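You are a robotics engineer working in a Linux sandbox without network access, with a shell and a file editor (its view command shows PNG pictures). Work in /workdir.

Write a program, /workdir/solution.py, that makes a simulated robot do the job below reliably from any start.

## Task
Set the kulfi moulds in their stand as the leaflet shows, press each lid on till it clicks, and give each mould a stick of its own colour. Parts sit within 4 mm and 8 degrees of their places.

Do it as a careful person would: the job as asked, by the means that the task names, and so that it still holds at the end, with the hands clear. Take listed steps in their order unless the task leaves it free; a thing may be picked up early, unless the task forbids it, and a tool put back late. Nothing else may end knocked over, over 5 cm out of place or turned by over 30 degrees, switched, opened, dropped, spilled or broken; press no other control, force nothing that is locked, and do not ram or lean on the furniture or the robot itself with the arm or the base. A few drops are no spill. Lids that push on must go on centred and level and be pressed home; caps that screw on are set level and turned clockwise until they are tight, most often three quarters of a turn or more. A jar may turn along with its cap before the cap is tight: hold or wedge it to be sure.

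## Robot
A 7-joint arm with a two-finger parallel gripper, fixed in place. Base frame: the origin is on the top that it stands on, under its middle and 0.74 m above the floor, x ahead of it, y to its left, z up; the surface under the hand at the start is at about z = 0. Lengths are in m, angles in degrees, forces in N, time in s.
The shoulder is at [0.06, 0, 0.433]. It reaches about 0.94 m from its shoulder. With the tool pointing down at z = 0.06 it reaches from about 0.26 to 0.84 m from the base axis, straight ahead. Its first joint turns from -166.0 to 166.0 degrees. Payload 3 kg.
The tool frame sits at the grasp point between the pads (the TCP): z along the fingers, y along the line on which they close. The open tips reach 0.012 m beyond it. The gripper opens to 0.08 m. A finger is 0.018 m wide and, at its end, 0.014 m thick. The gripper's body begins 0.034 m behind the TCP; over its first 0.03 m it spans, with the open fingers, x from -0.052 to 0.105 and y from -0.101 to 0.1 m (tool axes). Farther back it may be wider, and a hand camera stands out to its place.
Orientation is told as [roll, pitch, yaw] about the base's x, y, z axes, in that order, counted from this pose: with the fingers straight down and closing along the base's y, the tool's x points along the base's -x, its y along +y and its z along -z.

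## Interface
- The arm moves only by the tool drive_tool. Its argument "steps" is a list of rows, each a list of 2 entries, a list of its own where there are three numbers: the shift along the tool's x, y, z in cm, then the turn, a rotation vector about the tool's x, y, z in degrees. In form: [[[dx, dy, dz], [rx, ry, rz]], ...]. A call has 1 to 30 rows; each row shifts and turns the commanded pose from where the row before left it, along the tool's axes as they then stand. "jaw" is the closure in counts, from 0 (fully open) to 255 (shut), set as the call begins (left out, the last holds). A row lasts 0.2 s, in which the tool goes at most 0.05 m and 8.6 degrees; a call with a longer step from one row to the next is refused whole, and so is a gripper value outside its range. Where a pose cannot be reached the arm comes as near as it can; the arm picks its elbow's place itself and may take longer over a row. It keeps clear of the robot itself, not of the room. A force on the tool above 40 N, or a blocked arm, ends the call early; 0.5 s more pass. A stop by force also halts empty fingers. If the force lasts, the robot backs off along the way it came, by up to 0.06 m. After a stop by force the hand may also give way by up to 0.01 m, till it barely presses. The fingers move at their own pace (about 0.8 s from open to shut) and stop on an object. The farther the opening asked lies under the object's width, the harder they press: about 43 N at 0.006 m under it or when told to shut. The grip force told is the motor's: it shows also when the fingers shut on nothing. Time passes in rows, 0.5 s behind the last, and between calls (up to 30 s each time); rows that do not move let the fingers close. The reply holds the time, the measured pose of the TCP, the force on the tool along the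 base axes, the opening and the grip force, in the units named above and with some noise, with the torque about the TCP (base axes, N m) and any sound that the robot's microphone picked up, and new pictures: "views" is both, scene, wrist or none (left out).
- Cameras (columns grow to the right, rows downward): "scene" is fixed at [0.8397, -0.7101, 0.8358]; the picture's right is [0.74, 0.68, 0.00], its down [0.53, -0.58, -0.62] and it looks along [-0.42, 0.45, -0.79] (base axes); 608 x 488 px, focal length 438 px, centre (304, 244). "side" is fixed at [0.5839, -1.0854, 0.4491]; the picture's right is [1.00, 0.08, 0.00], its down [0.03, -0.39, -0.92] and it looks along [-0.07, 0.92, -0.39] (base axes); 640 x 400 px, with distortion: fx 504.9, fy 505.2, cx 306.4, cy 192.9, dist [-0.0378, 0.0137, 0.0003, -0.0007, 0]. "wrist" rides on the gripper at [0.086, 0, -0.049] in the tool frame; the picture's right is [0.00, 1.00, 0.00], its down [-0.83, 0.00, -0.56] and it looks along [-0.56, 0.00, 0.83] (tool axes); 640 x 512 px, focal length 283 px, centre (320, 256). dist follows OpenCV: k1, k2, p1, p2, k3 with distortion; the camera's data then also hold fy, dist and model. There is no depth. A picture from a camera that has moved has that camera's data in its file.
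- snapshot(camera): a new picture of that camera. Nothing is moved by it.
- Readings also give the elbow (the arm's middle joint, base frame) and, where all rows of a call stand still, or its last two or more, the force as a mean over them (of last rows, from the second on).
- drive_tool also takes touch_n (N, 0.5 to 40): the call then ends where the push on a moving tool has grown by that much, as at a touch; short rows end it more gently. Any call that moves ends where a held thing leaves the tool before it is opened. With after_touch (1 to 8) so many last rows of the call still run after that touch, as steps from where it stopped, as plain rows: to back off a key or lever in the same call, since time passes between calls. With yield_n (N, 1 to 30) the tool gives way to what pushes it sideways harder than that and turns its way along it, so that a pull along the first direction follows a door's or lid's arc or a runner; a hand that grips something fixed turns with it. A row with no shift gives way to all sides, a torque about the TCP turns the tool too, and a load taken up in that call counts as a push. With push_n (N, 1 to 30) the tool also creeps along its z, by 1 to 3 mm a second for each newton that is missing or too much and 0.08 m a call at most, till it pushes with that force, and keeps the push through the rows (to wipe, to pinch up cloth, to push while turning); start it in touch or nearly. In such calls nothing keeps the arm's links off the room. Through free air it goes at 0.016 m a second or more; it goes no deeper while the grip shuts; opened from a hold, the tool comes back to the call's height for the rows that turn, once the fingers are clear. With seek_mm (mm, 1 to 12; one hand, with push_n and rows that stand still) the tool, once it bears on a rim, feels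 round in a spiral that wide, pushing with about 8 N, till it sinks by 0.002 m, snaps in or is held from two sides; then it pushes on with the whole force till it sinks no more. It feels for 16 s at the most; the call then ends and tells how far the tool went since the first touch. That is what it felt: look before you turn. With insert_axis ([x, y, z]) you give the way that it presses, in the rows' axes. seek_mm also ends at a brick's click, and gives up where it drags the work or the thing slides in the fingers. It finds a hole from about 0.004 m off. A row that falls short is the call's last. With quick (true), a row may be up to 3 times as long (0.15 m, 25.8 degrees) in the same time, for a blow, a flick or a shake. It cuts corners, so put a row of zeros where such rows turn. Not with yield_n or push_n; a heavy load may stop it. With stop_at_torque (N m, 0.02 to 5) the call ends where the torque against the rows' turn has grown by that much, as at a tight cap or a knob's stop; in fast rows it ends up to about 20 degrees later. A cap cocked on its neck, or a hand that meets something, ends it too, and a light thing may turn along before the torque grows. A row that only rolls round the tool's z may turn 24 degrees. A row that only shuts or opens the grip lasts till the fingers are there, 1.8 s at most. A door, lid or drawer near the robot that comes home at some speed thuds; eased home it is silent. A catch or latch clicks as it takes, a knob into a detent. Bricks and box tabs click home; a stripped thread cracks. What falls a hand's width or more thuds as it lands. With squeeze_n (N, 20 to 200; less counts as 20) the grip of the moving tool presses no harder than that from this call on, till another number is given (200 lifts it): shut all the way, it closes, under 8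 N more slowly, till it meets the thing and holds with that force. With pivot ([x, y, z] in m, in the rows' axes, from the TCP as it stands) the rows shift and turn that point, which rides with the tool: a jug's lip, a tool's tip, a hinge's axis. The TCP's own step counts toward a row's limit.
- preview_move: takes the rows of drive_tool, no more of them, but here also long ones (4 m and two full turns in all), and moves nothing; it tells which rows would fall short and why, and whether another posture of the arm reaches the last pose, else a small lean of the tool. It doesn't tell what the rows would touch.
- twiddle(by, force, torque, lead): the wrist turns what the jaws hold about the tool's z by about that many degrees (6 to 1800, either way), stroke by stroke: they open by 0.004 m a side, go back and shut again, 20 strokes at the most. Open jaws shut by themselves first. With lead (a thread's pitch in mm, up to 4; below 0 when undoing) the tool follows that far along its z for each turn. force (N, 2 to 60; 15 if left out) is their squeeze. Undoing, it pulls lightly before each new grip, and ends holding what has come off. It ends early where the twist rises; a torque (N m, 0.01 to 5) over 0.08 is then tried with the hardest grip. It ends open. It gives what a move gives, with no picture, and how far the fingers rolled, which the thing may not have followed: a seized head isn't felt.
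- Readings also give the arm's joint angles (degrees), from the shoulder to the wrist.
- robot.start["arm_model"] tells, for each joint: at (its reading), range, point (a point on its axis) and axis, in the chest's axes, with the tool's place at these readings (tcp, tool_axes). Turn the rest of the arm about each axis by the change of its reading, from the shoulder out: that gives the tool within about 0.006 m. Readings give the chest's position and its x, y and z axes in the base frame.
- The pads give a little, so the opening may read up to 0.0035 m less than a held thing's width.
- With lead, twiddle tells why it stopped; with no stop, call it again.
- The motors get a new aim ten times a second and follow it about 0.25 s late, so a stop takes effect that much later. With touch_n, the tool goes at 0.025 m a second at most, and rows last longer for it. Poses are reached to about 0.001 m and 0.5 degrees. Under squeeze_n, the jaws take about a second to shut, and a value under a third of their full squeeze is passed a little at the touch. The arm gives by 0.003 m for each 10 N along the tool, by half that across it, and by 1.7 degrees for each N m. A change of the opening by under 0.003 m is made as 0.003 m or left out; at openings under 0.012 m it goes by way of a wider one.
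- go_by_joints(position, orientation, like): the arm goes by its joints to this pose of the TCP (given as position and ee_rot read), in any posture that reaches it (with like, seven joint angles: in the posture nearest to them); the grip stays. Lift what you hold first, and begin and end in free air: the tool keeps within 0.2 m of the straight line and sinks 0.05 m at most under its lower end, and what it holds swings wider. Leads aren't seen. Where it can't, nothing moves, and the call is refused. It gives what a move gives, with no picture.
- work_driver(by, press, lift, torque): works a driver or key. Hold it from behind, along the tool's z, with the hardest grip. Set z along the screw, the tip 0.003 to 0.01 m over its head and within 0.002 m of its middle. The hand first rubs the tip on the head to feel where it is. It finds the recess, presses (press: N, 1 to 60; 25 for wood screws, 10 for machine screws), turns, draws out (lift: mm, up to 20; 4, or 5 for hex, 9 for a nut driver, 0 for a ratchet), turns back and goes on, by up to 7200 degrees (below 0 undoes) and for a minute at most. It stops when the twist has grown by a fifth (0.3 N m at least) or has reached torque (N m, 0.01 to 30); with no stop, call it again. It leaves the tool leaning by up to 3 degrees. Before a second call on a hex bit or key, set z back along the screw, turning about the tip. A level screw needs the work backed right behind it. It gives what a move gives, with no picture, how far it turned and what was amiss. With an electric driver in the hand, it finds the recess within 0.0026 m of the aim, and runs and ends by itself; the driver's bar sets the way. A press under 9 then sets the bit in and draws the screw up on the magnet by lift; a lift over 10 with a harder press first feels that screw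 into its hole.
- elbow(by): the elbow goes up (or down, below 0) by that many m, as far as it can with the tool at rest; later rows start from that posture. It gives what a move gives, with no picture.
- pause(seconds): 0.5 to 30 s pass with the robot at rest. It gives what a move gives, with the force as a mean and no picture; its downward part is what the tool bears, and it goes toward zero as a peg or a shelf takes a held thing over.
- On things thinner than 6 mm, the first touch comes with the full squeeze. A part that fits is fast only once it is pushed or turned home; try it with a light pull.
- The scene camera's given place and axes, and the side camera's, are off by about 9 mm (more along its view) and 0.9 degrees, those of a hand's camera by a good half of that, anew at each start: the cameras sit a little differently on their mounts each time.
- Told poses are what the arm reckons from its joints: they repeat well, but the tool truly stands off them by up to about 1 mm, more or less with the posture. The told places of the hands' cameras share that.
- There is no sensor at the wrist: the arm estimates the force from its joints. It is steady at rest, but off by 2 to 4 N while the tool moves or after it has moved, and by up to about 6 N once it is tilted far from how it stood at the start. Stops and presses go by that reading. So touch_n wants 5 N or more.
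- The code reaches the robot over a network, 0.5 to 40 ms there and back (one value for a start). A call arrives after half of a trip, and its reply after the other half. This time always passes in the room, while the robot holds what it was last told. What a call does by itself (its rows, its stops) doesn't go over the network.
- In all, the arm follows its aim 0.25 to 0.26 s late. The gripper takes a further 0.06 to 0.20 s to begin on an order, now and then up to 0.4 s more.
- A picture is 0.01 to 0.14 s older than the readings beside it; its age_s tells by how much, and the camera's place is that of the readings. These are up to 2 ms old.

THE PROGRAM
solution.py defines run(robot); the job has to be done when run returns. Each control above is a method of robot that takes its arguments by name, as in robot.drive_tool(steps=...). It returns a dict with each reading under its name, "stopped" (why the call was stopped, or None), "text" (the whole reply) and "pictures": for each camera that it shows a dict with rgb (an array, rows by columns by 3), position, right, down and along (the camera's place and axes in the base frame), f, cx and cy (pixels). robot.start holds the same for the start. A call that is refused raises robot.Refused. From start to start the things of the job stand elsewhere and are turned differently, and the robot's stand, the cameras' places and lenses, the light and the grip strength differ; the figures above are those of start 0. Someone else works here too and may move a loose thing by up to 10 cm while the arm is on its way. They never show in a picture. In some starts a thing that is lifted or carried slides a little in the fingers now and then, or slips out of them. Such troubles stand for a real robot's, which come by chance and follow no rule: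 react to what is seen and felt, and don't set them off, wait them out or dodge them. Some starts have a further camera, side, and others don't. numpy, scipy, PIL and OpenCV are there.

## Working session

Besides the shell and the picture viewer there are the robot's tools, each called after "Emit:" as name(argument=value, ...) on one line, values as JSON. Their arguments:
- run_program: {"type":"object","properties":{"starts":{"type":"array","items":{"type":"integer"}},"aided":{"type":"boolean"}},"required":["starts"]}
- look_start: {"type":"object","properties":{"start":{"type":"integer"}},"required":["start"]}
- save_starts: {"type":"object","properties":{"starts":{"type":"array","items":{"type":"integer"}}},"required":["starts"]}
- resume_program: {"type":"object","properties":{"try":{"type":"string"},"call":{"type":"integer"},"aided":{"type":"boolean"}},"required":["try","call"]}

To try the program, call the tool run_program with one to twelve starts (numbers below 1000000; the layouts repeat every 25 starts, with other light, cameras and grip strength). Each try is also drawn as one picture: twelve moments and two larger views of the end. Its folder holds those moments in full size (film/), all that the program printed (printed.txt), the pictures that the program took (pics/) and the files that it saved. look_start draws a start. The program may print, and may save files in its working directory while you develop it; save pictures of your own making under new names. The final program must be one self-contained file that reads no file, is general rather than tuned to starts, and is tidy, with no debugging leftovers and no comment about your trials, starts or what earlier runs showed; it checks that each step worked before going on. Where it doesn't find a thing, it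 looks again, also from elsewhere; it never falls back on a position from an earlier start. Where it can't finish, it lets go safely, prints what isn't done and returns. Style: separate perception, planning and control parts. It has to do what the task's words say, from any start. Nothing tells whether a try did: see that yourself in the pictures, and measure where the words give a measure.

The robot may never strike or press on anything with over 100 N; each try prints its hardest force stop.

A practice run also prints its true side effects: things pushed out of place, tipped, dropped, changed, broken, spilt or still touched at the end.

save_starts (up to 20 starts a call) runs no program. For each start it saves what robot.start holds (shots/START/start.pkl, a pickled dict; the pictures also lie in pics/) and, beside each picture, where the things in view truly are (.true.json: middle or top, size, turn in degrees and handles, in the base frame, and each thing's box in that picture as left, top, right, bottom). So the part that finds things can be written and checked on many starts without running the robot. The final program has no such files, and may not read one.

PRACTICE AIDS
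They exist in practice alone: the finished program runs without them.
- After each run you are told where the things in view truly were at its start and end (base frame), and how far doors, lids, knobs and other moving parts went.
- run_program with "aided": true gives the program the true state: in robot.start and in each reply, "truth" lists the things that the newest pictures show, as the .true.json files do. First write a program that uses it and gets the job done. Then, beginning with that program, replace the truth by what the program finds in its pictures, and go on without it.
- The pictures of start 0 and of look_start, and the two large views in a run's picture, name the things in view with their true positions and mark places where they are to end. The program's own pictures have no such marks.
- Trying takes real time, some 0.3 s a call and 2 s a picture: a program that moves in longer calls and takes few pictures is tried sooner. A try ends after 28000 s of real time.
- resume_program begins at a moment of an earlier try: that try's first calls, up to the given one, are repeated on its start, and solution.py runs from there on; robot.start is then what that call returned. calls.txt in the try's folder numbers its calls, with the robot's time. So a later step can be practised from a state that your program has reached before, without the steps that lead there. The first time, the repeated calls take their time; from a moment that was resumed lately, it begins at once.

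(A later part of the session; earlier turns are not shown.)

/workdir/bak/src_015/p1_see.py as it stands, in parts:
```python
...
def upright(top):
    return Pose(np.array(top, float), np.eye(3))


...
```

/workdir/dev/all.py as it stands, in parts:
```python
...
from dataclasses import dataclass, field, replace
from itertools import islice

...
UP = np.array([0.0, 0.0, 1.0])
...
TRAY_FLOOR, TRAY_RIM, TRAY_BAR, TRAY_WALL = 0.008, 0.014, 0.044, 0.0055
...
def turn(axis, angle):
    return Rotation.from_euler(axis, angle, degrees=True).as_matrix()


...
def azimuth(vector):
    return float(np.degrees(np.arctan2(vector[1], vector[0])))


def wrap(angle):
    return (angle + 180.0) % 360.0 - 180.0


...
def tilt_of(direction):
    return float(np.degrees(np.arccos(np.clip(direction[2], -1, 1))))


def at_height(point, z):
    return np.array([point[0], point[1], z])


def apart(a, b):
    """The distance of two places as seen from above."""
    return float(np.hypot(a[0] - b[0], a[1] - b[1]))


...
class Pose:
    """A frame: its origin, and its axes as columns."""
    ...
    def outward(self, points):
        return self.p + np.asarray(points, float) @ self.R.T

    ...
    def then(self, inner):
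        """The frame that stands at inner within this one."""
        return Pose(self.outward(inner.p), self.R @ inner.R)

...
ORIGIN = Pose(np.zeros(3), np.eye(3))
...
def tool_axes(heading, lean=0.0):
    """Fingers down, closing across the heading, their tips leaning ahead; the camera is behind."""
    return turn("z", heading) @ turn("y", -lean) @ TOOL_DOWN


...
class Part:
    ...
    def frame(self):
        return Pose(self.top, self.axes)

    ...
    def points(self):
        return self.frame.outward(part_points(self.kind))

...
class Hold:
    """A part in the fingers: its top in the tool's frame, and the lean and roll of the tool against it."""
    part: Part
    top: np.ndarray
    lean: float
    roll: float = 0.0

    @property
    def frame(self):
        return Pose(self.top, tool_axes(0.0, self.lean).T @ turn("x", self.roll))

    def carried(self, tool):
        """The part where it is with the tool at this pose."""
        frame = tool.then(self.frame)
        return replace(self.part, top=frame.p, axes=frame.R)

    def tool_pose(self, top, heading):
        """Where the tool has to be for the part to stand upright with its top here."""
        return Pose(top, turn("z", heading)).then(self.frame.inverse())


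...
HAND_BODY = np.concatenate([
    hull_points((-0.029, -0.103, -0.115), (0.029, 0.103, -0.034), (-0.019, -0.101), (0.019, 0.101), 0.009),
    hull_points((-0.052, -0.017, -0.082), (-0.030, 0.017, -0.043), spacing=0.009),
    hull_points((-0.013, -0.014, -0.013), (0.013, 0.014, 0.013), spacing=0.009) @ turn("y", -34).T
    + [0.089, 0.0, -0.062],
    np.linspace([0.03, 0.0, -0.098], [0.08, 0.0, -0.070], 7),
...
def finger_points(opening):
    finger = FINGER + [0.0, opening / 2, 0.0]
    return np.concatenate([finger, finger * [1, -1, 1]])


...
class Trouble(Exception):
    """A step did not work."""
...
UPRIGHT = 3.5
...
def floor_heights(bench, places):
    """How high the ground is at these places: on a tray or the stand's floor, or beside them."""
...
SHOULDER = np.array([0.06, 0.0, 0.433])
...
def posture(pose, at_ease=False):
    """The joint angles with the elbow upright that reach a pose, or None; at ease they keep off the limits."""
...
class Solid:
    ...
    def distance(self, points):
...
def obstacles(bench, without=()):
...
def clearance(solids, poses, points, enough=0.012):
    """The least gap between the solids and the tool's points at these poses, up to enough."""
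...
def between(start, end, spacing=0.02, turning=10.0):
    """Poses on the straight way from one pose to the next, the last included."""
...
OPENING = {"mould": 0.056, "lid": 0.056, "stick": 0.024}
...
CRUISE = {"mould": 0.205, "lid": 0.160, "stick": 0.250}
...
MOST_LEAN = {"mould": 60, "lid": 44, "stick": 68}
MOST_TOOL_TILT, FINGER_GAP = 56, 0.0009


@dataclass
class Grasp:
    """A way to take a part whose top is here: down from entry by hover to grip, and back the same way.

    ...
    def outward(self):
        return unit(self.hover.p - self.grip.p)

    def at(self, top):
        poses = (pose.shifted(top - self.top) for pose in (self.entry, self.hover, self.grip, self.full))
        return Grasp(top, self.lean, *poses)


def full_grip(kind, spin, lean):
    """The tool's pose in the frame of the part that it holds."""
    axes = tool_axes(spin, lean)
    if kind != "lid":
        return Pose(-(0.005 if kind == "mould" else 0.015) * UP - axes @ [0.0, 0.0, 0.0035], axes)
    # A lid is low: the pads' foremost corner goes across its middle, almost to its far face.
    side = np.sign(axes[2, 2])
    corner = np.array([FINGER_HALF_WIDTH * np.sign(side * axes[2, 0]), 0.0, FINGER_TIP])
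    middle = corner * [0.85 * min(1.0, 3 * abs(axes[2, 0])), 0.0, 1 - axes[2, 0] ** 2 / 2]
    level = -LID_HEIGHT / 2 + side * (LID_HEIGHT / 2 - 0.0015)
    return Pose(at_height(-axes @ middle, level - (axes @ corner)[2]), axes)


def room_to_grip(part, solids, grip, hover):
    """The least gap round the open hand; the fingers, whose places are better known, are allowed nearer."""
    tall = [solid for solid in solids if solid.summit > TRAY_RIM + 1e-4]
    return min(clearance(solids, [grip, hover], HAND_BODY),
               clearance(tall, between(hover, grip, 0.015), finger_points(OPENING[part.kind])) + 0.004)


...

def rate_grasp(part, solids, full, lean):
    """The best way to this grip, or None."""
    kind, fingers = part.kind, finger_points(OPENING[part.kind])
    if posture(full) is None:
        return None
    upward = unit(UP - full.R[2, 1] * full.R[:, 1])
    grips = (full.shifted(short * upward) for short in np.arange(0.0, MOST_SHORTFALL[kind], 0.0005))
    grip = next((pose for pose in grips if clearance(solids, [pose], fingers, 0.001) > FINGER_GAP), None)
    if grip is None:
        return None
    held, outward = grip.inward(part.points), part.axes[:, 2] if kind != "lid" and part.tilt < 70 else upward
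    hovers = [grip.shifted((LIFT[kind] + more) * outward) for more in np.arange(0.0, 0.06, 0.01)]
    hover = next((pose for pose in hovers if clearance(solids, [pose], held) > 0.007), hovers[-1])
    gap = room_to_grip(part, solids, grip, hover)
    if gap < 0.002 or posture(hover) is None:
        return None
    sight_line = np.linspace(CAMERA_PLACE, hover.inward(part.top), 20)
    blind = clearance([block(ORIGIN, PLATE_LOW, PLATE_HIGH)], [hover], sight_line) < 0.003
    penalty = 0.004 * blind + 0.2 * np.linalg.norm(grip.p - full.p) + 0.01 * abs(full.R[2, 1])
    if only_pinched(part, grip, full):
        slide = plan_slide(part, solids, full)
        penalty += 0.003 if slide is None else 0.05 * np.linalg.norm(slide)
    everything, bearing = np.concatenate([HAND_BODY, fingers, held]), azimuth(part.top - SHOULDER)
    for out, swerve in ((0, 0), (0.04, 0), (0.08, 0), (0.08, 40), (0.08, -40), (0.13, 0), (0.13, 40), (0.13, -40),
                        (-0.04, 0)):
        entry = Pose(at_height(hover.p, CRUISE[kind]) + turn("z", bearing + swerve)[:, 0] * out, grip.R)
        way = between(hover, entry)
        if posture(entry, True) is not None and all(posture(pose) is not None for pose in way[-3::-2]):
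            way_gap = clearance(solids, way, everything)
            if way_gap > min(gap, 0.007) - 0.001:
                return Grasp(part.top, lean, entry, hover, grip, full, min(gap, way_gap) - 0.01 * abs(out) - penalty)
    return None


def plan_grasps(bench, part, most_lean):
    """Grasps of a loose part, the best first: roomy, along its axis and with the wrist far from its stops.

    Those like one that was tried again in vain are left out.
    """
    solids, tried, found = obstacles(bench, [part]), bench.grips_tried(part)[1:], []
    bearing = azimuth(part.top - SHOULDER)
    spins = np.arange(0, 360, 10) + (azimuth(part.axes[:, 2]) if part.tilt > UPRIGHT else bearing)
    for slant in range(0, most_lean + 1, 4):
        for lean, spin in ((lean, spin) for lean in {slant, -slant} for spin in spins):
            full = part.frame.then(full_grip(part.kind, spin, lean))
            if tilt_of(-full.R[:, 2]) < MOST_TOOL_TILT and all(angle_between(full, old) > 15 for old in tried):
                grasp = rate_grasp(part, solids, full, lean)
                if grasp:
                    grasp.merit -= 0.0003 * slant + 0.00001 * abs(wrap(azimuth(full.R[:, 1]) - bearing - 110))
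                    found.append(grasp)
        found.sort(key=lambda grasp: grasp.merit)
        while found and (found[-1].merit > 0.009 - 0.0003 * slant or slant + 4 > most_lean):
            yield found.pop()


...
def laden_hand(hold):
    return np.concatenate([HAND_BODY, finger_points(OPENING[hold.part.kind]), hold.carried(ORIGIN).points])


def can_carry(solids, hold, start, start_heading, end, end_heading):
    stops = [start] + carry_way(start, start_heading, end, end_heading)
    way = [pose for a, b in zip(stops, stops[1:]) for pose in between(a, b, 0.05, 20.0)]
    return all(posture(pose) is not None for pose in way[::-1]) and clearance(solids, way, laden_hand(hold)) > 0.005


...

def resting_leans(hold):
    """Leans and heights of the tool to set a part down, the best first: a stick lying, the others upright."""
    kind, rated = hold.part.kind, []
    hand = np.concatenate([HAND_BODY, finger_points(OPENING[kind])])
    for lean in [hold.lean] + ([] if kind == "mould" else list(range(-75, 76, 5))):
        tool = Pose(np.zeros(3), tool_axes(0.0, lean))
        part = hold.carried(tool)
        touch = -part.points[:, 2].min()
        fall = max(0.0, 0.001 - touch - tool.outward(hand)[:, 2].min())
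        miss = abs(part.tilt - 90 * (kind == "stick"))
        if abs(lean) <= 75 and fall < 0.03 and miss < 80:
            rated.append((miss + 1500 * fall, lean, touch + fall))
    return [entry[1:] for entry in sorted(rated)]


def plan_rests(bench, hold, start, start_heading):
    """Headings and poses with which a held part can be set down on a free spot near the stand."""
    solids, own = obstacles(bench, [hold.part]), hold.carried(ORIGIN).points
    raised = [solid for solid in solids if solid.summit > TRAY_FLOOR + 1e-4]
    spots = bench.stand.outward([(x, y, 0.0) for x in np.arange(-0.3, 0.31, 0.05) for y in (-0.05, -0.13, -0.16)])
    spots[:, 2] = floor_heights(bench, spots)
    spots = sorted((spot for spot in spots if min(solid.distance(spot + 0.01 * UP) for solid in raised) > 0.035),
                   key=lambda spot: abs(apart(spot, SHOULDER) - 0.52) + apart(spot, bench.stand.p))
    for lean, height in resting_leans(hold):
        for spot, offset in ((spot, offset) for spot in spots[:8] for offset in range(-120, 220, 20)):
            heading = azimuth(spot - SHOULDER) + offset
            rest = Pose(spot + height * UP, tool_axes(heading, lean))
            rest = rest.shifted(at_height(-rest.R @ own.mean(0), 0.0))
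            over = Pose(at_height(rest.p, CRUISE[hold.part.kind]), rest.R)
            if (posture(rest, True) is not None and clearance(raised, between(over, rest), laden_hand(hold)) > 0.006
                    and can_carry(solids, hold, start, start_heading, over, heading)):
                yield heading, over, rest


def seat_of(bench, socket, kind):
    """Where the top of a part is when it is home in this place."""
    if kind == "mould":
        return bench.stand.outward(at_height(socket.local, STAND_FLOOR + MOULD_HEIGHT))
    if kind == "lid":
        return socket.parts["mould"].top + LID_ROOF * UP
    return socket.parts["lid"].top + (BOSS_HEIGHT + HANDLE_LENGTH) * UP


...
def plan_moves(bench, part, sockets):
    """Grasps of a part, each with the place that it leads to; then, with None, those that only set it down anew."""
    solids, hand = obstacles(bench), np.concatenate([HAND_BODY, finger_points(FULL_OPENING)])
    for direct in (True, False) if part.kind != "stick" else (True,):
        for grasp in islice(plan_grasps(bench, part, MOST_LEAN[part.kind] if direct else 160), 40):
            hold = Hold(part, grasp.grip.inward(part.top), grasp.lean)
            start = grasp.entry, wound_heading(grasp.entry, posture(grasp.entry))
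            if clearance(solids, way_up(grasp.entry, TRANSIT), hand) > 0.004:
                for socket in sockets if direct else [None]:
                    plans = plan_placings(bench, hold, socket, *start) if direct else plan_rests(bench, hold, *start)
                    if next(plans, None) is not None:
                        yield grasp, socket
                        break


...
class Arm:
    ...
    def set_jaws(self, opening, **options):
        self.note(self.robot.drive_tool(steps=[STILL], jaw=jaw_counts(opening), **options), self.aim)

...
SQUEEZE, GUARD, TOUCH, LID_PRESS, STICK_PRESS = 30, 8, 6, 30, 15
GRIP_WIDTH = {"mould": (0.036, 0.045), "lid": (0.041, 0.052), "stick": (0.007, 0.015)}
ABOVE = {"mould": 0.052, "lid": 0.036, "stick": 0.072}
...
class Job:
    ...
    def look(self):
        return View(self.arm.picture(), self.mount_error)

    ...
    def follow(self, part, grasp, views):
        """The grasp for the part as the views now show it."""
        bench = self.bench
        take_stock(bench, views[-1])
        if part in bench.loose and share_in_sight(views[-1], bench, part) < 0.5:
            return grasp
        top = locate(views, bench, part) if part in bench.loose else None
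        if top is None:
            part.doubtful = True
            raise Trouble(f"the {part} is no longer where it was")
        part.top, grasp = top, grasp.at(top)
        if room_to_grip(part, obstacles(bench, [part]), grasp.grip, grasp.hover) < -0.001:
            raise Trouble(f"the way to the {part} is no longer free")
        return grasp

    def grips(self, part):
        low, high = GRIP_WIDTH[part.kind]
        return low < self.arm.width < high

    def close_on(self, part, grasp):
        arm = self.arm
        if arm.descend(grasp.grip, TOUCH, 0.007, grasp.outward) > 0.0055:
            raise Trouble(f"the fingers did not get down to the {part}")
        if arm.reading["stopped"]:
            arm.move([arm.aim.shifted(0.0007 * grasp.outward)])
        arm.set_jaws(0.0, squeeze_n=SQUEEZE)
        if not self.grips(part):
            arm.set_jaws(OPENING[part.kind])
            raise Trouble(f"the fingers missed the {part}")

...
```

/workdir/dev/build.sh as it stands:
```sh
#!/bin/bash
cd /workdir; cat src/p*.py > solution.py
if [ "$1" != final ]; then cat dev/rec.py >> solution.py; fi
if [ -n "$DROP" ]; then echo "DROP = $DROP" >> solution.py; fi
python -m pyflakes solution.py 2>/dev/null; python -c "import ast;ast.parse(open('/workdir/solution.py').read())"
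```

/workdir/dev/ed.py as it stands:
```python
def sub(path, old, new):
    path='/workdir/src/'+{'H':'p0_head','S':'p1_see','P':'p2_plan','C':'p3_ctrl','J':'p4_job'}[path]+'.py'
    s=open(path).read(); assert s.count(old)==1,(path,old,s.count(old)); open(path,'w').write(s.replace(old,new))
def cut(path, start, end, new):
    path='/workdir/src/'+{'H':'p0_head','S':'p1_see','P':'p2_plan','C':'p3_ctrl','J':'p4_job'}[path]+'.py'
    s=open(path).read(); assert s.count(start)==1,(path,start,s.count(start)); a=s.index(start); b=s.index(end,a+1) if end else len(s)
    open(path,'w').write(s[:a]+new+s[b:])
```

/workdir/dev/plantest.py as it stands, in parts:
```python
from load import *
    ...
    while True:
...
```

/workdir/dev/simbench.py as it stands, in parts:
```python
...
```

```bash
cd /workdir/dev; cat > e5.py <<'E'
from ed import *
sub('P','''MOST_TOOL_TILT, FINGER_GAP = 56, 0.0009
''','''MOST_TOOL_TILT, FINGER_GAP = 56, 0.0009
USUAL_GRIPS = {"mould": [(0.005, OPENING["mould"])], "lid": [(0.0, OPENING["lid"])],
               "stick": [(0.015, OPENING["stick"])]}
OTHER_GRIPS = {"mould": [(0.005, 0.049), (0.026, 0.046), (0.046, 0.042), (0.064, 0.038)], "lid": USUAL_GRIPS["lid"],
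               "stick": [(0.005, 0.019), (0.021, 0.019), (0.037, 0.019)]}
''')
sub('P','''    lean: float
    entry: Pose
''','''    lean: float
    opening: float
    entry: Pose
''')
sub('P','Grasp(top, self.lean, *poses)','Grasp(top, self.lean, self.opening, *poses)')
sub('P','''def full_grip(kind, spin, lean):
    """The tool's pose in the frame of the part that it holds."""''','''def full_grip(kind, spin, lean, depth):
    """The tool's pose in the frame of the part that it holds, this far from its top."""''')
sub('P','-(0.005 if kind == "mould" else 0.015) * UP','-depth * UP')
sub('P','def room_to_grip(part, solids, grip, hover):','def room_to_grip(solids, grip, hover, opening):')
sub('P','finger_points(OPENING[part.kind])) + 0.004)','finger_points(opening)) + 0.004)')
sub('P','def rate_grasp(part, solids, full, lean):','def rate_grasp(part, solids, full, lean, opening):')
sub('P','kind, fingers = part.kind, finger_points(OPENING[part.kind])','kind, fingers = part.kind, finger_points(opening)')
sub('P','gap = room_to_grip(part, solids, grip, hover)','gap = room_to_grip(solids, grip, hover, opening)')
sub('P','''                return Grasp(part.top, lean, entry, hover, grip, full, min(gap, way_gap) - 0.01 * abs(out) - penalty)
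''','''                merit = min(gap, way_gap) - 0.01 * abs(out) - penalty
                return Grasp(part.top, lean, opening, entry, hover, grip, full, merit)
''')
sub('P','def plan_grasps(bench, part, most_lean):','def plan_grasps(bench, part, most_lean, grips):')
sub('P','''        for lean, spin in ((lean, spin) for lean in {slant, -slant} for spin in spins):
            full = part.frame.then(full_grip(part.kind, spin, lean))''','''        for lean, spin, (depth, opening) in product({slant, -slant}, spins, grips):
            full = part.frame.then(full_grip(part.kind, spin, lean, depth))''')
sub('P','rate_grasp(part, solids, full, lean)\n','rate_grasp(part, solids, full, lean, opening)\n')
sub('H','from itertools import islice','from itertools import islice, product')
cut('P','def resting_leans(hold):','def seat_of','''def resting_leans(hold):
    """Leans and heights of the tool to set a part down, the best first: a stick lying, the others rather upright."""
    kind, rated = hold.part.kind, []
    hand = np.concatenate([HAND_BODY, finger_points(OPENING[kind])])
    for lean in [hold.lean, *range(-75, 76, 5)]:
        tool = Pose(np.zeros(3), tool_axes(0.0, lean))
        part = hold.carried(tool)
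        touch = -part.points[:, 2].min()
        fall = max(0.0, 0.001 - touch - tool.outward(hand)[:, 2].min())
        if kind == "lid":
            miss = part.tilt
        else:
            miss = 0.0 if kind == "mould" and part.tilt < UPRIGHT else 30 + 3 * abs(part.tilt - LYING)
        if abs(lean) <= 75 and fall < (0.03 if kind == "lid" else 0.004) and miss < 80:
            rated.append((miss + 1500 * fall, lean, touch + fall))
    return [entry[1:] for entry in sorted(rated)[:6]]


def plan_rests(bench, hold, start, start_heading):
    """Headings and poses with which a held part can be set down on a free spot near the stand.

    A part that is laid down points its top to where there is room for the hand that is to take it again.
    """
    solids, own = obstacles(bench, [hold.part]), hold.carried(ORIGIN)
    raised = [solid for solid in solids if solid.summit > TRAY_FLOOR + 1e-4]
    spots = bench.stand.outward([(x, y, 0.0) for x in np.arange(-0.3, 0.31, 0.05) for y in (-0.05, -0.13, -0.165)])
    spots[:, 2] = floor_heights(bench, spots)
    room = 0.035 if hold.part.kind == "lid" else 0.06
    spots = sorted((spot for spot in spots if min(solid.distance(spot + 0.01 * UP) for solid in raised) > room),
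                   key=lambda spot: abs(apart(spot, SHOULDER) - 0.52) + apart(spot, bench.stand.p))
    for (lean, height), spot in product(resting_leans(hold), spots[:8]):
        bearing = azimuth(spot - SHOULDER)
        wish = azimuth(turn("z", bearing)[:, 0] - 1.5 * bench.stand.R[:, 1])
        for heading in bearing + np.arange(-120, 220, 20):
            axes = tool_axes(heading, lean)
            axis = axes @ own.axes[:, 2]
            if hold.part.kind == "lid" or tilt_of(axis) < UPRIGHT or abs(wrap(azimuth(axis) - wish)) < 30:
                rest = Pose(at_height(spot - axes @ own.middle, spot[2] + height), axes)
                over = Pose(at_height(rest.p, CRUISE[hold.part.kind]), axes)
                if (posture(rest, True) is not None and clearance(raised, between(over, rest), laden_hand(hold)) > 0.006
                        and can_carry(solids, hold, start, start_heading, over, heading)):
                    yield heading, over, rest


''')
sub('P','MOST_TOOL_TILT, FINGER_GAP = 56, 0.0009','MOST_TOOL_TILT, LYING, FINGER_GAP = 56, 85, 0.0009')
sub('P','''    for direct in (True, False) if part.kind != "stick" else (True,):
        for grasp in islice(plan_grasps(bench, part, MOST_LEAN[part.kind] if direct else 160), 40):
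''','''    for direct, most_lean, grips in ((True, MOST_LEAN[part.kind], USUAL_GRIPS), (False, 180, OTHER_GRIPS)):
        for grasp in islice(plan_grasps(bench, part, most_lean, grips[part.kind]), 40):
''')
sub('J','room_to_grip(part, obstacles(bench, [part]), grasp.grip, grasp.hover)','room_to_grip(obstacles(bench, [part]), grasp.grip, grasp.hover, grasp.opening)')
sub('J','''            arm.set_jaws(OPENING[part.kind])
            raise Trouble(f"the fingers missed''','''            arm.set_jaws(grasp.opening)
            raise Trouble(f"the fingers missed''')
sub('J','''        arm.set_jaws(OPENING[part.kind])
        views = [self.look()]''','''        arm.set_jaws(grasp.opening)
        views = [self.look()]''')
sub('J','"mould": (0.036, 0.045)','"mould": (0.025, 0.045)')
E
python e5.py; (python cover.py mould lie 60 > /tmp/c1.txt 2>&1 &  python cover.py stick lie 60 > /tmp/c2.txt 2>&1; wait); cat /tmp/c1.txt /tmp/c2.txt
```

```text
1 ['NONE'] r0.35 dir175 tray [-0.053  0.015] -39 stand [0.2  0.06] 8s
2 ['NONE'] r0.90 dir121 tray [-0.149 -0.017] -73 stand [-0.4   0.03] 2s
3 ['NONE'] r0.24 dir-147 tray [-0.19   0.051] -61 stand [-0.44  0.09] 8s
8 ['NONE'] r0.22 dir-11 tray [-0.153  0.014] 68 stand [-0.41  0.03] 10s
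11 ['NONE'] r0.79 dir20 tray [0.022 0.122] 174 stand [-0.21  0.17] 5s
12 ['NONE'] r0.23 dir-39 tray [-0.023 -0.034] 9 stand [-0.29  0.  ] 10s
13 ['NONE'] r0.81 dir-20 tray [-0.026  0.126] 12 stand [0.28 0.14] 4s
17 ['NONE'] r0.16 dir91 tray [-0.054 -0.153] -107 stand [ 0.23 -0.11] 9s
18 ['NONE'] r1.00 dir34 tray [-0.215  0.049] -162 stand [-0.48  0.05] 1s
25 ['NONE'] r0.52 dir-15 tray [0.259 0.019] -0 stand [0.   0.09] 9s
27 ['NONE'] r0.46 dir-35 tray [-0.153  0.043] 114 stand [0.13 0.04] 9s
31 ['NONE'] r0.79 dir80 tray [-0.035 -0.008] -115 stand [-0.28  0.05] 5s
32 ['NONE'] r0.92 dir59 tray [0.143 0.05 ] 85 stand [ 0.43 -0.01] 1s
34 ['NONE'] r0.34 dir37 tray [ 0.047 -0.008] 72 stand [-0.2   0.01] 9s
39 ['NONE'] r0.93 dir-93 tray [ 0.168 -0.019] -77 stand [0.44 0.04] 2s
42 ['NONE'] r0.53 dir-69 tray [ 0.151 -0.067] 93 stand [-0.12 -0.  ] 9s
44 ['NONE'] r0.22 dir-180 tray [-0.161  0.033] -97 stand [-0.43 -0.02] 8s
46 ['NONE'] r0.31 dir-131 tray [ 0.034 -0.007] -94 stand [-0.22  0.04] 9s
49 ['NONE'] r0.60 dir92 tray [-0.145 -0.074] 106 stand [ 0.14 -0.06] 10s
50 ['NONE'] r0.14 dir-142 tray [-0.153 -0.009] -95 stand [-0.41  0.04] 9s
58 ['NONE'] r0.42 dir129 tray [0.088 0.115] 177 stand [-0.17  0.12] 10s
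mould lie {(1, 'dire'): 10, (1, 'NONE'): 21, (2, 'dire'): 29} time mean 5.0 max 11.3
2 ['NONE'] r0.86 dir-69 tray [-0.029  0.179] 82 stand [-0.26  0.21] 1s
3 ['NONE'] r0.77 dir-22 tray [-0.032  0.107] -3 stand [0.26 0.09] 6s
5 ['NONE'] r0.83 dir68 tray [-0.043  0.153] -135 stand [-0.28  0.15] 1s
6 ['NONE'] r0.51 dir49 tray [-0.23   0.034] -158 stand [0.04 0.1 ] 14s
7 ['NONE'] r0.93 dir142 tray [0.131 0.109] 171 stand [0.44 0.05] 1s
9 ['NONE'] r0.63 dir-58 tray [-0.176  0.089] -31 stand [0.09 0.11] 17s
12 ['NONE'] r0.30 dir-44 tray [0.011 0.026] 8 stand [-0.25  0.06] 15s
16 ['NONE'] r0.75 dir53 tray [-0.054  0.169] 84 stand [0.22 0.19] 7s
17 ['NONE'] r0.28 dir-177 tray [0.137 0.075] -94 stand [0.38 0.15] 12s
21 ['NONE'] r0.38 dir-63 tray [0.007 0.11 ] -8 stand [-0.24  0.16] 17s
24 ['NONE'] r0.19 dir-138 tray [-0.036 -0.075] -98 stand [-0.3  -0.08] 11s
26 ['NONE'] r0.91 dir-76 tray [-0.147  0.07 ] 91 stand [-0.4   0.11] 1s
29 ['NONE'] r0.98 dir-23 tray [0.178 0.108] 8 stand [ 0.49 -0.05] 1s
30 ['NONE'] r0.51 dir45 tray [-0.202  0.129] -177 stand [0.06 0.09] 15s
31 ['NONE'] r0.71 dir-6 tray [0.094 0.118] 147 stand [-0.15  0.17] 8s
32 ['NONE'] r0.89 dir162 tray [0.074 0.123] -166 stand [0.4  0.09] 1s
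33 ['NONE'] r0.87 dir-85 tray [0.08  0.155] -72 stand [0.33 0.19] 1s
39 ['NONE'] r0.95 dir-97 tray [0.169 0.042] -77 stand [0.45 0.1 ] 1s
41 ['NONE'] r0.59 dir-71 tray [-0.193  0.085] -40 stand [0.07 0.12] 17s
43 ['NONE'] r0.74 dir10 tray [0.085 0.123] 162 stand [-0.19  0.15] 7s
44 ['NONE'] r0.41 dir34 tray [0.157 0.03 ] 65 stand [-0.12  0.03] 14s
46 ['NONE'] r0.44 dir132 tray [0.092 0.114] 178 stand [-0.16  0.16] 13s
48 ['NONE'] r0.43 dir62 tray [-0.084  0.109] -168 stand [0.2  0.12] 15s
50 ['NONE'] r0.35 dir-40 tray [0.017 0.112] -0 stand [-0.24  0.17] 16s
52 ['NONE'] r0.87 dir48 tray [-0.07   0.132] -157 stand [-0.3   0.17] 1s
53 ['NONE'] r0.79 dir7 tray [-0.067  0.233] 35 stand [0.22 0.21] 4s
54 ['NONE'] r0.46 dir120 tray [0.139 0.127] 160 stand [-0.11  0.14] 13s
58 ['NONE'] r0.52 dir-33 tray [0.24  0.078] -1 stand [-0.01  0.08] 16s
stick lie {(2, 'dire'): 24, (1, 'NONE'): 28, (1, 'dire'): 8} time mean 7.4 max 17.4
```

```bash
cd /workdir; python dev/plantest.py 0 7 22 2>&1 | tail -3; cd dev && python plantest.py 0 7 22; cd ..; DROP='{"mould":.35,"lid":.3,"stick":.45}' dev/build.sh
```

```text
 0 m0.20:-16 m0.85:24 l0.68:0/s10 l0.33:0/s18 l0.25:-4 l0.83:28/s18 l0.17:-28/s10 s0.24:-12 s0.86:28 12s
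 7 m0.27:4 m0.21:12 m0.84:24 l0.67:0/s22 l0.31:0/s14 l0.23:-4 l0.81:16/s18 l0.16:-28/s10 s0.26:-4 s0.80:4 s0.86:28 12s
22 m0.27:4 m0.22:-12 m0.83:16 l0.67:0/s10 l0.28:0/s10 l0.22:-8/s10 l0.83:28/s18 l0.16:-32/NOSLIDE s0.84:16 15s
 0 m0.20:-16 m0.85:24 l0.68:0/s10 l0.33:0/s18 l0.25:-4 l0.83:28/s18 l0.17:-28/s10 s0.24:-12 s0.86:28 12s
 7 m0.27:4 m0.21:12 m0.84:24 l0.67:0/s22 l0.31:0/s14 l0.23:-4 l0.81:16/s18 l0.16:-28/s10 s0.26:-4 s0.80:4 s0.86:28 13s
22 m0.27:4 m0.22:-12 m0.83:16 l0.67:0/s10 l0.28:0/s10 l0.22:-8/s10 l0.83:28/s18 l0.16:-32/NOSLIDE s0.84:16 15s
```

Emit:
run_program(starts=[401,403,408,410,412,416])

```text
start 401: the program ran to its end; ended at 2225 s after 1054 calls; force stops 0; side effects: none; picture: runs/020_start401/film.png
truly, at the start (base frame, m): kulfi stand middle [0.506, 0.234, 0.024], turned -136.0 degrees; yellow kulfi mould middle [0.71, 0.387, 0.046], turned -139.0 degrees; yellow kulfi stick middle [0.692, 0.289, 0.06], turned -139.0 degrees; green kulfi mould middle [0.651, 0.336, 0.046], turned -139.0 degrees; green kulfi stick middle [0.81, 0.391, 0.06], turned -139.0 degrees; pink kulfi mould middle [0.769, 0.438, 0.046], turned -139.0 degrees; pink kulfi stick middle [0.75, 0.341, 0.06], turned -139.0 degrees; pink kulfi mould middle [0.357, 0.028, 0.046], turned -137.0 degrees; pink kulfi stick middle [0.342, -0.07, 0.06], turned -137.0 degrees; green kulfi mould middle [0.3, -0.026, 0.046], turned -137.0 degrees; green kulfi stick middle [0.456, 0.036, 0.06], turned -137.0 degrees; yellow kulfi mould middle [0.414, 0.081, 0.046], turned -137.0 degrees; yellow kulfi stick middle [0.399, -0.018, 0.06], turned -137.0 degrees; mould lid middle [0.723, 0.491, 0.016], turned -139.0 degrees; mould lid middle [0.664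, 0.44, 0.016], turned -139.0 degrees; mould lid middle [0.605, 0.389, 0.016], turned -139.0 degrees
truly, at the end (base frame, m): kulfi stand middle [0.506, 0.234, 0.024], turned -136.0 degrees; yellow kulfi mould middle [0.433, 0.212, 0.046], turned -116.0 degrees; yellow kulfi stick middle [0.579, 0.257, 0.082], turned -137.0 degrees; green kulfi mould middle [0.529, 0.21, 0.046], turned -134.0 degrees; green kulfi stick middle [0.482, 0.258, 0.082], turned -156.0 degrees; pink kulfi mould middle [0.531, 0.305, 0.046], turned -155.0 degrees; pink kulfi stick middle [0.62, 0.282, 0.006], turned -136.0 degrees; pink kulfi mould middle [0.48, 0.163, 0.046], turned -101.0 degrees; pink kulfi stick middle [0.48, 0.163, 0.082], turned -103.0 degrees; green kulfi mould middle [0.482, 0.258, 0.046], turned -138.0 degrees; green kulfi stick middle [0.529, 0.21, 0.082], turned -140.0 degrees; yellow kulfi mould middle [0.578, 0.257, 0.046], turned -133.0 degrees; yellow kulfi stick middle [0.433, 0.212, 0.082], turned -55.0 degrees; mould lid middle [0.482, 0.258, 0.082], turned 15.0 degrees; mould lid middle [0.48, 0.163, 0.082], turned -164.0 degrees; mould lid middle [0.578, 0.257, 0.082], turned -138.0 degrees
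114 drop 115 yellow mould [0.43 0.21 0.2 ]
115 Looking again: a move fell short: INJECTED drop
376 drop 377 white lid [0.49 0.27 0.16]
377 Looking again: a move fell short: INJECTED drop
588 Looking again: a swing was refused: it found no way there; nothing moved
775 drop 776 pink stick [ 0.42 -0.09  0.25]
776 Looking again: a move fell short: INJECTED drop
844 drop 845 yellow stick [0.43 0.21 0.25]
845 Looking again: a move fell short: INJECTED drop
943 drop 944 pink stick [0.62 0.32 0.25]
944 Looking again: a move fell short: INJECTED drop
997 Looking again: no stick for the front left place was found in reach
1003 Looking again: no stick for the front left place was found in reach
1008 Looking again: no stick for the front left place was found in reach
1013 Looking again: no stick for the front left place was found in reach
1018 Looking again: no stick for the front left place was found in reach
1023 Looking again: no stick for the front left place was found in reach
1028 Looking again: no stick for the front left place was found in reach
1033 Looking again: no stick for the front left place was found in reach
1038 Looking again: no stick for the front left place was found in reach
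1043 Looking again: no stick for the front left place was found in reach
1044 Not done: no stick in the front left place
cpu 475

start 403: the program ran to its end; ended at 2146 s after 1135 calls; force stops 0; side effects: none; picture: runs/020_start403/film.png
truly, at the start (base frame, m): kulfi stand middle [0.523, 0.186, 0.024], turned 4.0 degrees; yellow kulfi mould middle [0.27, 0.191, 0.046], turned 0.0 degrees; yellow kulfi stick middle [0.348, 0.253, 0.06], turned 0.0 degrees; green kulfi mould middle [0.348, 0.191, 0.046], turned 0.0 degrees; green kulfi stick middle [0.192, 0.253, 0.06], turned 0.0 degrees; pink kulfi mould middle [0.192, 0.191, 0.046], turned 0.0 degrees; pink kulfi stick middle [0.27, 0.252, 0.06], turned 0.0 degrees; pink kulfi mould middle [0.814, 0.186, 0.046], turned 4.0 degrees; pink kulfi stick middle [0.888, 0.252, 0.06], turned 4.0 degrees; green kulfi mould middle [0.892, 0.192, 0.046], turned 4.0 degrees; green kulfi stick middle [0.732, 0.243, 0.06], turned 4.0 degrees; yellow kulfi mould middle [0.736, 0.181, 0.046], turned 4.0 degrees; yellow kulfi stick middle [0.81, 0.248, 0.06], turned 4.0 degrees; mould lid middle [0.192, 0.121, 0.016], turned 0.0 degrees; mould lid middle [0.27, 0.121, 0.016], turned 0.0 degrees; mould lid middle [0.348, 0.121, 0.016], turned 0.0 degrees
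truly, at the end (base frame, m): kulfi stand middle [0.523, 0.186, 0.024], turned 4.0 degrees; yellow kulfi mould middle [0.593, 0.156, 0.046], turned -168.0 degrees; yellow kulfi stick middle [0.454, 0.217, 0.082], turned -3.0 degrees; green kulfi mould middle [0.521, 0.22, 0.046], turned 1.0 degrees; green kulfi stick middle [0.525, 0.152, 0.082], turned -117.0 degrees; pink kulfi mould middle [0.457, 0.148, 0.046], turned 62.0 degrees; pink kulfi stick middle [0.589, 0.225, 0.082], turned 1.0 degrees; pink kulfi mould middle [0.589, 0.225, 0.046], turned -4.0 degrees; pink kulfi stick middle [0.457, 0.147, 0.082], turned 179.0 degrees; green kulfi mould middle [0.524, 0.153, 0.046], turned 129.0 degrees; green kulfi stick middle [0.521, 0.22, 0.082], turned -1.0 degrees; yellow kulfi mould middle [0.453, 0.216, 0.046], turned 6.0 degrees; yellow kulfi stick middle [0.593, 0.157, 0.082], turned 0.0 degrees; mould lid middle [0.593, 0.156, 0.082], turned 33.0 degrees; mould lid middle [0.457, 0.148, 0.082], turned -24.0 degrees; mould lid middle [0.521, 0.22, 0.082], turned -30.0 degrees
91 drop 92 pink mould [0.68 0.21 0.2 ]
92 Looking again: a move fell short: INJECTED drop
157 drop 158 yellow mould [0.33 0.24 0.2 ]
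158 Looking again: a move fell short: INJECTED drop
201 Looking again: a move fell short: stopped in row 5: the held thing left the tool; the commanded pose is now the measured one
268 drop 269 pink mould [0.35 0.21 0.2 ]
269 Looking again: a move fell short: INJECTED drop
326 Looking again: the stand is no longer where it was
334 Looking again: the stand is no longer where it was
450 drop 451 white lid [0.36 0.12 0.16]
451 Looking again: a move fell short: INJECTED drop
490 Looking again: the white lid is no longer where it was
544 drop 545 white lid [0.82 0.12 0.16]
545 Looking again: a move fell short: INJECTED drop
612 drop 613 white lid [0.34 0.16 0.16]
613 Looking again: a move fell short: INJECTED drop
679 drop 680 white lid [0.9  0.12 0.16]
680 Looking again: a move fell short: INJECTED drop
795 drop 796 pink stick [0.27 0.25 0.15]
796 Looking again: a move fell short: INJECTED drop
888 drop 889 green stick [0.41 0.22 0.25]
889 Looking again: a move fell short: INJECTED drop
985 drop 986 yellow stick [0.81 0.25 0.15]
986 Looking again: a move fell short: INJECTED drop
1051 drop 1052 pink stick [0.89 0.25 0.15]
1052 Looking again: a move fell short: INJECTED drop
1113 Done.
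cpu 307

start 408: the program ran to its end; ended at 1383 s after 734 calls; force stops 0; side effects: none; picture: runs/020_start408/film.png
truly, at the start (base frame, m): kulfi stand middle [0.52, 0.169, 0.024], turned -2.0 degrees; yellow kulfi mould middle [0.264, 0.189, 0.046], turned -3.0 degrees; yellow kulfi stick middle [0.345, 0.247, 0.06], turned -3.0 degrees; green kulfi mould middle [0.342, 0.185, 0.046], turned -3.0 degrees; green kulfi stick middle [0.189, 0.255, 0.06], turned -3.0 degrees; pink kulfi mould middle [0.186, 0.193, 0.046], turned -3.0 degrees; pink kulfi stick middle [0.267, 0.25, 0.06], turned -3.0 degrees; pink kulfi mould middle [0.802, 0.18, 0.046], turned 11.0 degrees; pink kulfi stick middle [0.867, 0.254, 0.06], turned 11.0 degrees; green kulfi mould middle [0.879, 0.194, 0.046], turned 11.0 degrees; green kulfi stick middle [0.714, 0.226, 0.06], turned 11.0 degrees; yellow kulfi mould middle [0.726, 0.165, 0.046], turned 11.0 degrees; yellow kulfi stick middle [0.791, 0.241, 0.06], turned 11.0 degrees; mould lid middle [0.183, 0.123, 0.016], turned -3.0 degrees; mould lid middle [0.261, 0.119, 0.016], turned -3.0 degrees; mould lid middle [0.339, 0.115, 0.016], turned -3.0 degrees
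truly, at the end (base frame, m): kulfi stand middle [0.526, 0.164, 0.024], turned 2.0 degrees; yellow kulfi mould middle [0.457, 0.197, 0.046], turned -135.0 degrees; yellow kulfi stick middle [0.345, 0.246, 0.06], turned -3.0 degrees; green kulfi mould middle [0.525, 0.198, 0.046], turned -169.0 degrees; green kulfi stick middle [0.19, 0.255, 0.06], turned -3.0 degrees; pink kulfi mould middle [0.459, 0.128, 0.046], turned -177.0 degrees; pink kulfi stick middle [0.267, 0.25, 0.06], turned -3.0 degrees; pink kulfi mould middle [0.592, 0.2, 0.046], turned -19.0 degrees; pink kulfi stick middle [0.867, 0.254, 0.06], turned 11.0 degrees; green kulfi mould middle [0.528, 0.131, 0.046], turned 23.0 degrees; green kulfi stick middle [0.714, 0.226, 0.06], turned 11.0 degrees; yellow kulfi mould middle [0.971, 0.099, 0.018], turned 112.0 degrees; yellow kulfi stick middle [0.791, 0.241, 0.06], turned 11.0 degrees; mould lid middle [0.182, 0.123, 0.016], turned -3.0 degrees; mould lid middle [0.259, 0.117, 0.016], turned -4.0 degrees; mould lid middle [0.338, 0.115, 0.016], turned -3.0 degrees
44 Looking again: a move fell short: stopped in row 3: the held thing left the tool; the commanded pose is now the measured one
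148 drop 149 green mould [0.49 0.2  0.2 ]
149 Looking again: a move fell short: INJECTED drop
223 Looking again: the fingers missed the green mould
276 drop 277 yellow mould [0.32 0.24 0.2 ]
277 Looking again: a move fell short: INJECTED drop
361 Looking again: no mould for the back left place was found in reach
465 drop 466 yellow mould [0.45 0.2  0.2 ]
466 Looking again: a move fell short: INJECTED drop
581 drop 582 pink mould [0.43 0.16 0.2 ]
582 Looking again: a move fell short: INJECTED drop
641 Looking again: the stand is no longer where it was
679 Looking again: no mould for the front right place was found in reach
685 Looking again: no mould for the front right place was found in reach
690 Looking again: no mould for the front right place was found in reach
695 Looking again: no mould for the front right place was found in reach
700 Looking again: no mould for the front right place was found in reach
705 Looking again: no mould for the front right place was found in reach
710 Looking again: no mould for the front right place was found in reach
715 Looking again: no mould for the front right place was found in reach
720 Looking again: no mould for the front right place was found in reach
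725 Looking again: no mould for the front right place was found in reach
726 Not done: no mould in the front right place; no lid in the back left place; no lid in the back middle place; no lid in the back right place; no lid in the front left place; no lid in the front middle place; no lid in the front right place; no stick in the back left place; no stick in the back middle place; no stick in the back right place; no stick in the front left place; no stick in the front middle place; no stick in the front right place
cpu 216

start 410: the program ran to its end; ended at 534 s after 250 calls; force stops 0; side effects: none; picture: runs/020_start410/film.png
truly, at the start (base frame, m): kulfi stand middle [0.525, -0.191, 0.024], turned 175.0 degrees; yellow kulfi mould middle [0.789, -0.227, 0.046], turned -177.0 degrees; yellow kulfi stick middle [0.715, -0.293, 0.06], turned -177.0 degrees; green kulfi mould middle [0.711, -0.231, 0.046], turned -177.0 degrees; green kulfi stick middle [0.871, -0.284, 0.06], turned -177.0 degrees; pink kulfi mould middle [0.867, -0.222, 0.046], turned -177.0 degrees; pink kulfi stick middle [0.793, -0.287, 0.06], turned -177.0 degrees; pink kulfi mould middle [0.258, -0.235, 0.046], turned 172.0 degrees; pink kulfi stick middle [0.172, -0.284, 0.06], turned 172.0 degrees; green kulfi mould middle [0.18, -0.224, 0.046], turned 172.0 degrees; green kulfi stick middle [0.326, -0.307, 0.06], turned 172.0 degrees; yellow kulfi mould middle [0.335, -0.245, 0.046], turned 172.0 degrees; yellow kulfi stick middle [0.249, -0.296, 0.06], turned 172.0 degrees; mould lid middle [0.863, -0.152, 0.016], turned -177.0 degrees; mould lid middle [0.785, -0.157, 0.016], turned -177.0 degrees; mould lid middle [0.707, -0.161, 0.016], turned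 -177.0 degrees
truly, at the end (base frame, m): kulfi stand middle [0.525, -0.191, 0.024], turned 175.0 degrees; yellow kulfi mould middle [0.46, -0.151, 0.046], turned 180.0 degrees; yellow kulfi stick middle [0.715, -0.293, 0.06], turned -177.0 degrees; green kulfi mould middle [0.522, -0.225, 0.046], turned -173.0 degrees; green kulfi stick middle [0.871, -0.284, 0.06], turned -177.0 degrees; pink kulfi mould middle [0.454, -0.219, 0.046], turned 170.0 degrees; pink kulfi stick middle [0.793, -0.287, 0.06], turned -177.0 degrees; pink kulfi mould middle [0.307, -0.267, 0.029], turned -146.0 degrees; pink kulfi stick middle [0.172, -0.284, 0.06], turned 172.0 degrees; green kulfi mould middle [0.528, -0.157, 0.046], turned 175.0 degrees; green kulfi stick middle [0.326, -0.307, 0.06], turned 172.0 degrees; yellow kulfi mould middle [0.59, -0.231, 0.046], turned 170.0 degrees; yellow kulfi stick middle [0.249, -0.296, 0.06], turned 172.0 degrees; mould lid middle [0.863, -0.152, 0.016], turned -177.0 degrees; mould lid middle [0.785, -0.157, 0.016], turned -177.0 degrees; mould lid middle [0.707, -0.161, 0.016], turned -177.0 degrees
89 drop 90 pink mould [ 0.28 -0.27  0.2 ]
90 Looking again: a move fell short: INJECTED drop
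201 Looking again: no mould for the front left place was found in reach
207 Looking again: no mould for the front left place was found in reach
212 Looking again: no mould for the front left place was found in reach
217 Looking again: no mould for the front left place was found in reach
222 Looking again: no mould for the front left place was found in reach
227 Looking again: no mould for the front left place was found in reach
232 Looking again: no mould for the front left place was found in reach
237 Looking again: no mould for the front left place was found in reach
242 Looking again: no mould for the front left place was found in reach
247 Looking again: no mould for the front left place was found in reach
248 Not done: no mould in the front left place; no lid in the back left place; no lid in the back middle place; no lid in the back right place; no lid in the front left place; no lid in the front middle place; no lid in the front right place; no stick in the back left place; no stick in the back middle place; no stick in the back right place; no stick in the front left place; no stick in the front middle place; no stick in the front right place
cpu 171

start 412: the program ran to its end; ended at 731 s after 357 calls; force stops 0; side effects: none; picture: runs/020_start412/film.png
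truly, at the start (base frame, m): kulfi stand middle [0.523, 0.168, 0.024], turned 3.0 degrees; yellow kulfi mould middle [0.259, 0.186, 0.046], turned -6.0 degrees; yellow kulfi stick middle [0.344, 0.239, 0.06], turned -6.0 degrees; green kulfi mould middle [0.337, 0.177, 0.046], turned -6.0 degrees; green kulfi stick middle [0.189, 0.256, 0.06], turned -6.0 degrees; pink kulfi mould middle [0.182, 0.195, 0.046], turned -6.0 degrees; pink kulfi stick middle [0.266, 0.247, 0.06], turned -6.0 degrees; pink kulfi mould middle [0.786, 0.182, 0.046], turned -5.0 degrees; pink kulfi stick middle [0.869, 0.236, 0.06], turned -5.0 degrees; green kulfi mould middle [0.864, 0.175, 0.046], turned -5.0 degrees; green kulfi stick middle [0.714, 0.25, 0.06], turned -5.0 degrees; yellow kulfi mould middle [0.709, 0.188, 0.046], turned -5.0 degrees; yellow kulfi stick middle [0.792, 0.244, 0.06], turned -5.0 degrees; mould lid middle [0.174, 0.125, 0.016], turned -6.0 degrees; mould lid middle [0.252, 0.116, 0.016], turned -6.0 degrees; mould lid middle [0.329, 0.108, 0.016], turned -6.0 degrees
truly, at the end (base frame, m): kulfi stand middle [0.523, 0.168, 0.024], turned 3.0 degrees; yellow kulfi mould middle [0.593, 0.138, 0.046], turned -4.0 degrees; yellow kulfi stick middle [0.344, 0.238, 0.06], turned -6.0 degrees; green kulfi mould middle [0.522, 0.202, 0.046], turned -24.0 degrees; green kulfi stick middle [0.189, 0.255, 0.06], turned -6.0 degrees; pink kulfi mould middle [0.22, 0.185, 0.026], turned 157.0 degrees; pink kulfi stick middle [0.266, 0.246, 0.06], turned -6.0 degrees; pink kulfi mould middle [0.59, 0.206, 0.046], turned -28.0 degrees; pink kulfi stick middle [0.869, 0.236, 0.06], turned -5.0 degrees; green kulfi mould middle [0.525, 0.134, 0.046], turned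 119.0 degrees; green kulfi stick middle [0.714, 0.25, 0.06], turned -5.0 degrees; yellow kulfi mould middle [0.453, 0.199, 0.046], turned -53.0 degrees; yellow kulfi stick middle [0.792, 0.244, 0.06], turned -5.0 degrees; mould lid middle [0.174, 0.125, 0.016], turned -6.0 degrees; mould lid middle [0.247, 0.115, 0.016], turned 2.0 degrees; mould lid middle [0.329, 0.108, 0.016], turned -6.0 degrees
44 Looking again: a move fell short: stopped in row 3: the held thing left the tool; the commanded pose is now the measured one
86 drop 87 yellow mould [0.66 0.17 0.21]
87 Looking again: a move fell short: INJECTED drop
255 Looking again: a move fell short: stopped in row 5: the held thing left the tool; the commanded pose is now the measured one
308 Looking again: no mould for the front left place was found in reach
314 Looking again: no mould for the front left place was found in reach
319 Looking again: no mould for the front left place was found in reach
324 Looking again: no mould for the front left place was found in reach
329 Looking again: no mould for the front left place was found in reach
334 Looking again: no mould for the front left place was found in reach
339 Looking again: no mould for the front left place was found in reach
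344 Looking again: no mould for the front left place was found in reach
349 Looking again: no mould for the front left place was found in reach
354 Looking again: no mould for the front left place was found in reach
355 Not done: no mould in the front left place; no lid in the back left place; no lid in the back middle place; no lid in the back right place; no lid in the front left place; no lid in the front middle place; no lid in the front right place; no stick in the back left place; no stick in the back middle place; no stick in the back right place; no stick in the front left place; no stick in the front middle place; no stick in the front right place
cpu 178

start 416: the program ran to its end; ended at 846 s after 416 calls; force stops 0; side effects: none; picture: runs/020_start416/film.png
truly, at the start (base frame, m): kulfi stand middle [0.522, 0.141, 0.024], turned 3.0 degrees; yellow kulfi mould middle [0.253, 0.178, 0.046], turned -10.0 degrees; yellow kulfi stick middle [0.341, 0.227, 0.06], turned -10.0 degrees; green kulfi mould middle [0.33, 0.165, 0.046], turned -10.0 degrees; green kulfi stick middle [0.187, 0.253, 0.06], turned -10.0 degrees; pink kulfi mould middle [0.176, 0.192, 0.046], turned -10.0 degrees; pink kulfi stick middle [0.263, 0.239, 0.06], turned -10.0 degrees; pink kulfi mould middle [0.775, 0.17, 0.046], turned -3.0 degrees; pink kulfi stick middle [0.856, 0.227, 0.06], turned -3.0 degrees; green kulfi mould middle [0.853, 0.166, 0.046], turned -3.0 degrees; green kulfi stick middle [0.701, 0.237, 0.06], turned -3.0 degrees; yellow kulfi mould middle [0.697, 0.175, 0.046], turned -3.0 degrees; yellow kulfi stick middle [0.779, 0.232, 0.06], turned -3.0 degrees; mould lid middle [0.165, 0.123, 0.016], turned -10.0 degrees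; mould lid middle [0.241, 0.109, 0.016], turned -10.0 degrees; mould lid middle [0.318, 0.096, 0.016], turned -10.0 degrees
truly, at the end (base frame, m): kulfi stand middle [0.522, 0.141, 0.024], turned 3.0 degrees; yellow kulfi mould middle [0.591, 0.112, 0.046], turned -114.0 degrees; yellow kulfi stick middle [0.34, 0.227, 0.06], turned -10.0 degrees; green kulfi mould middle [0.398, 0.146, 0.018], turned -22.0 degrees; green kulfi stick middle [0.187, 0.253, 0.06], turned -10.0 degrees; pink kulfi mould middle [0.455, 0.104, 0.046], turned 9.0 degrees; pink kulfi stick middle [0.263, 0.239, 0.06], turned -10.0 degrees; pink kulfi mould middle [0.589, 0.18, 0.046], turned -8.0 degrees; pink kulfi stick middle [0.857, 0.227, 0.06], turned -3.0 degrees; green kulfi mould middle [0.52, 0.175, 0.046], turned 67.0 degrees; green kulfi stick middle [0.701, 0.237, 0.06], turned -3.0 degrees; yellow kulfi mould middle [0.451, 0.172, 0.046], turned 169.0 degrees; yellow kulfi stick middle [0.779, 0.232, 0.06], turned -3.0 degrees; mould lid middle [0.164, 0.123, 0.016], turned -10.0 degrees; mould lid middle [0.241, 0.109, 0.016], turned -10.0 degrees; mould lid middle [0.314, 0.095, 0.016], turned -7.0 degrees
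45 drop 46 yellow mould [0.49 0.17 0.2 ]
46 Looking again: a move fell short: INJECTED drop
113 drop 114 green mould [0.52 0.18 0.2 ]
114 Looking again: a move fell short: INJECTED drop
181 drop 182 green mould [0.69 0.17 0.2 ]
182 Looking again: a move fell short: INJECTED drop
271 drop 272 pink mould [0.48 0.09 0.21]
272 Looking again: a move fell short: INJECTED drop
361 Looking again: no mould for the front middle place was found in reach
367 Looking again: no mould for the front middle place was found in reach
372 Looking again: no mould for the front middle place was found in reach
377 Looking again: no mould for the front middle place was found in reach
382 Looking again: no mould for the front middle place was found in reach
387 Looking again: no mould for the front middle place was found in reach
392 Looking again: no mould for the front middle place was found in reach
397 Looking again: no mould for the front middle place was found in reach
402 Looking again: no mould for the front middle place was found in reach
407 Looking again: no mould for the front middle place was found in reach
408 Not done: no mould in the front middle place; no lid in the back left place; no lid in the back middle place; no lid in the back right place; no lid in the front left place; no lid in the front middle place; no lid in the front right place; no stick in the back left place; no stick in the back middle place; no stick in the back right place; no stick in the front left place; no stick in the front middle place; no stick in the front right place
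cpu 200
```

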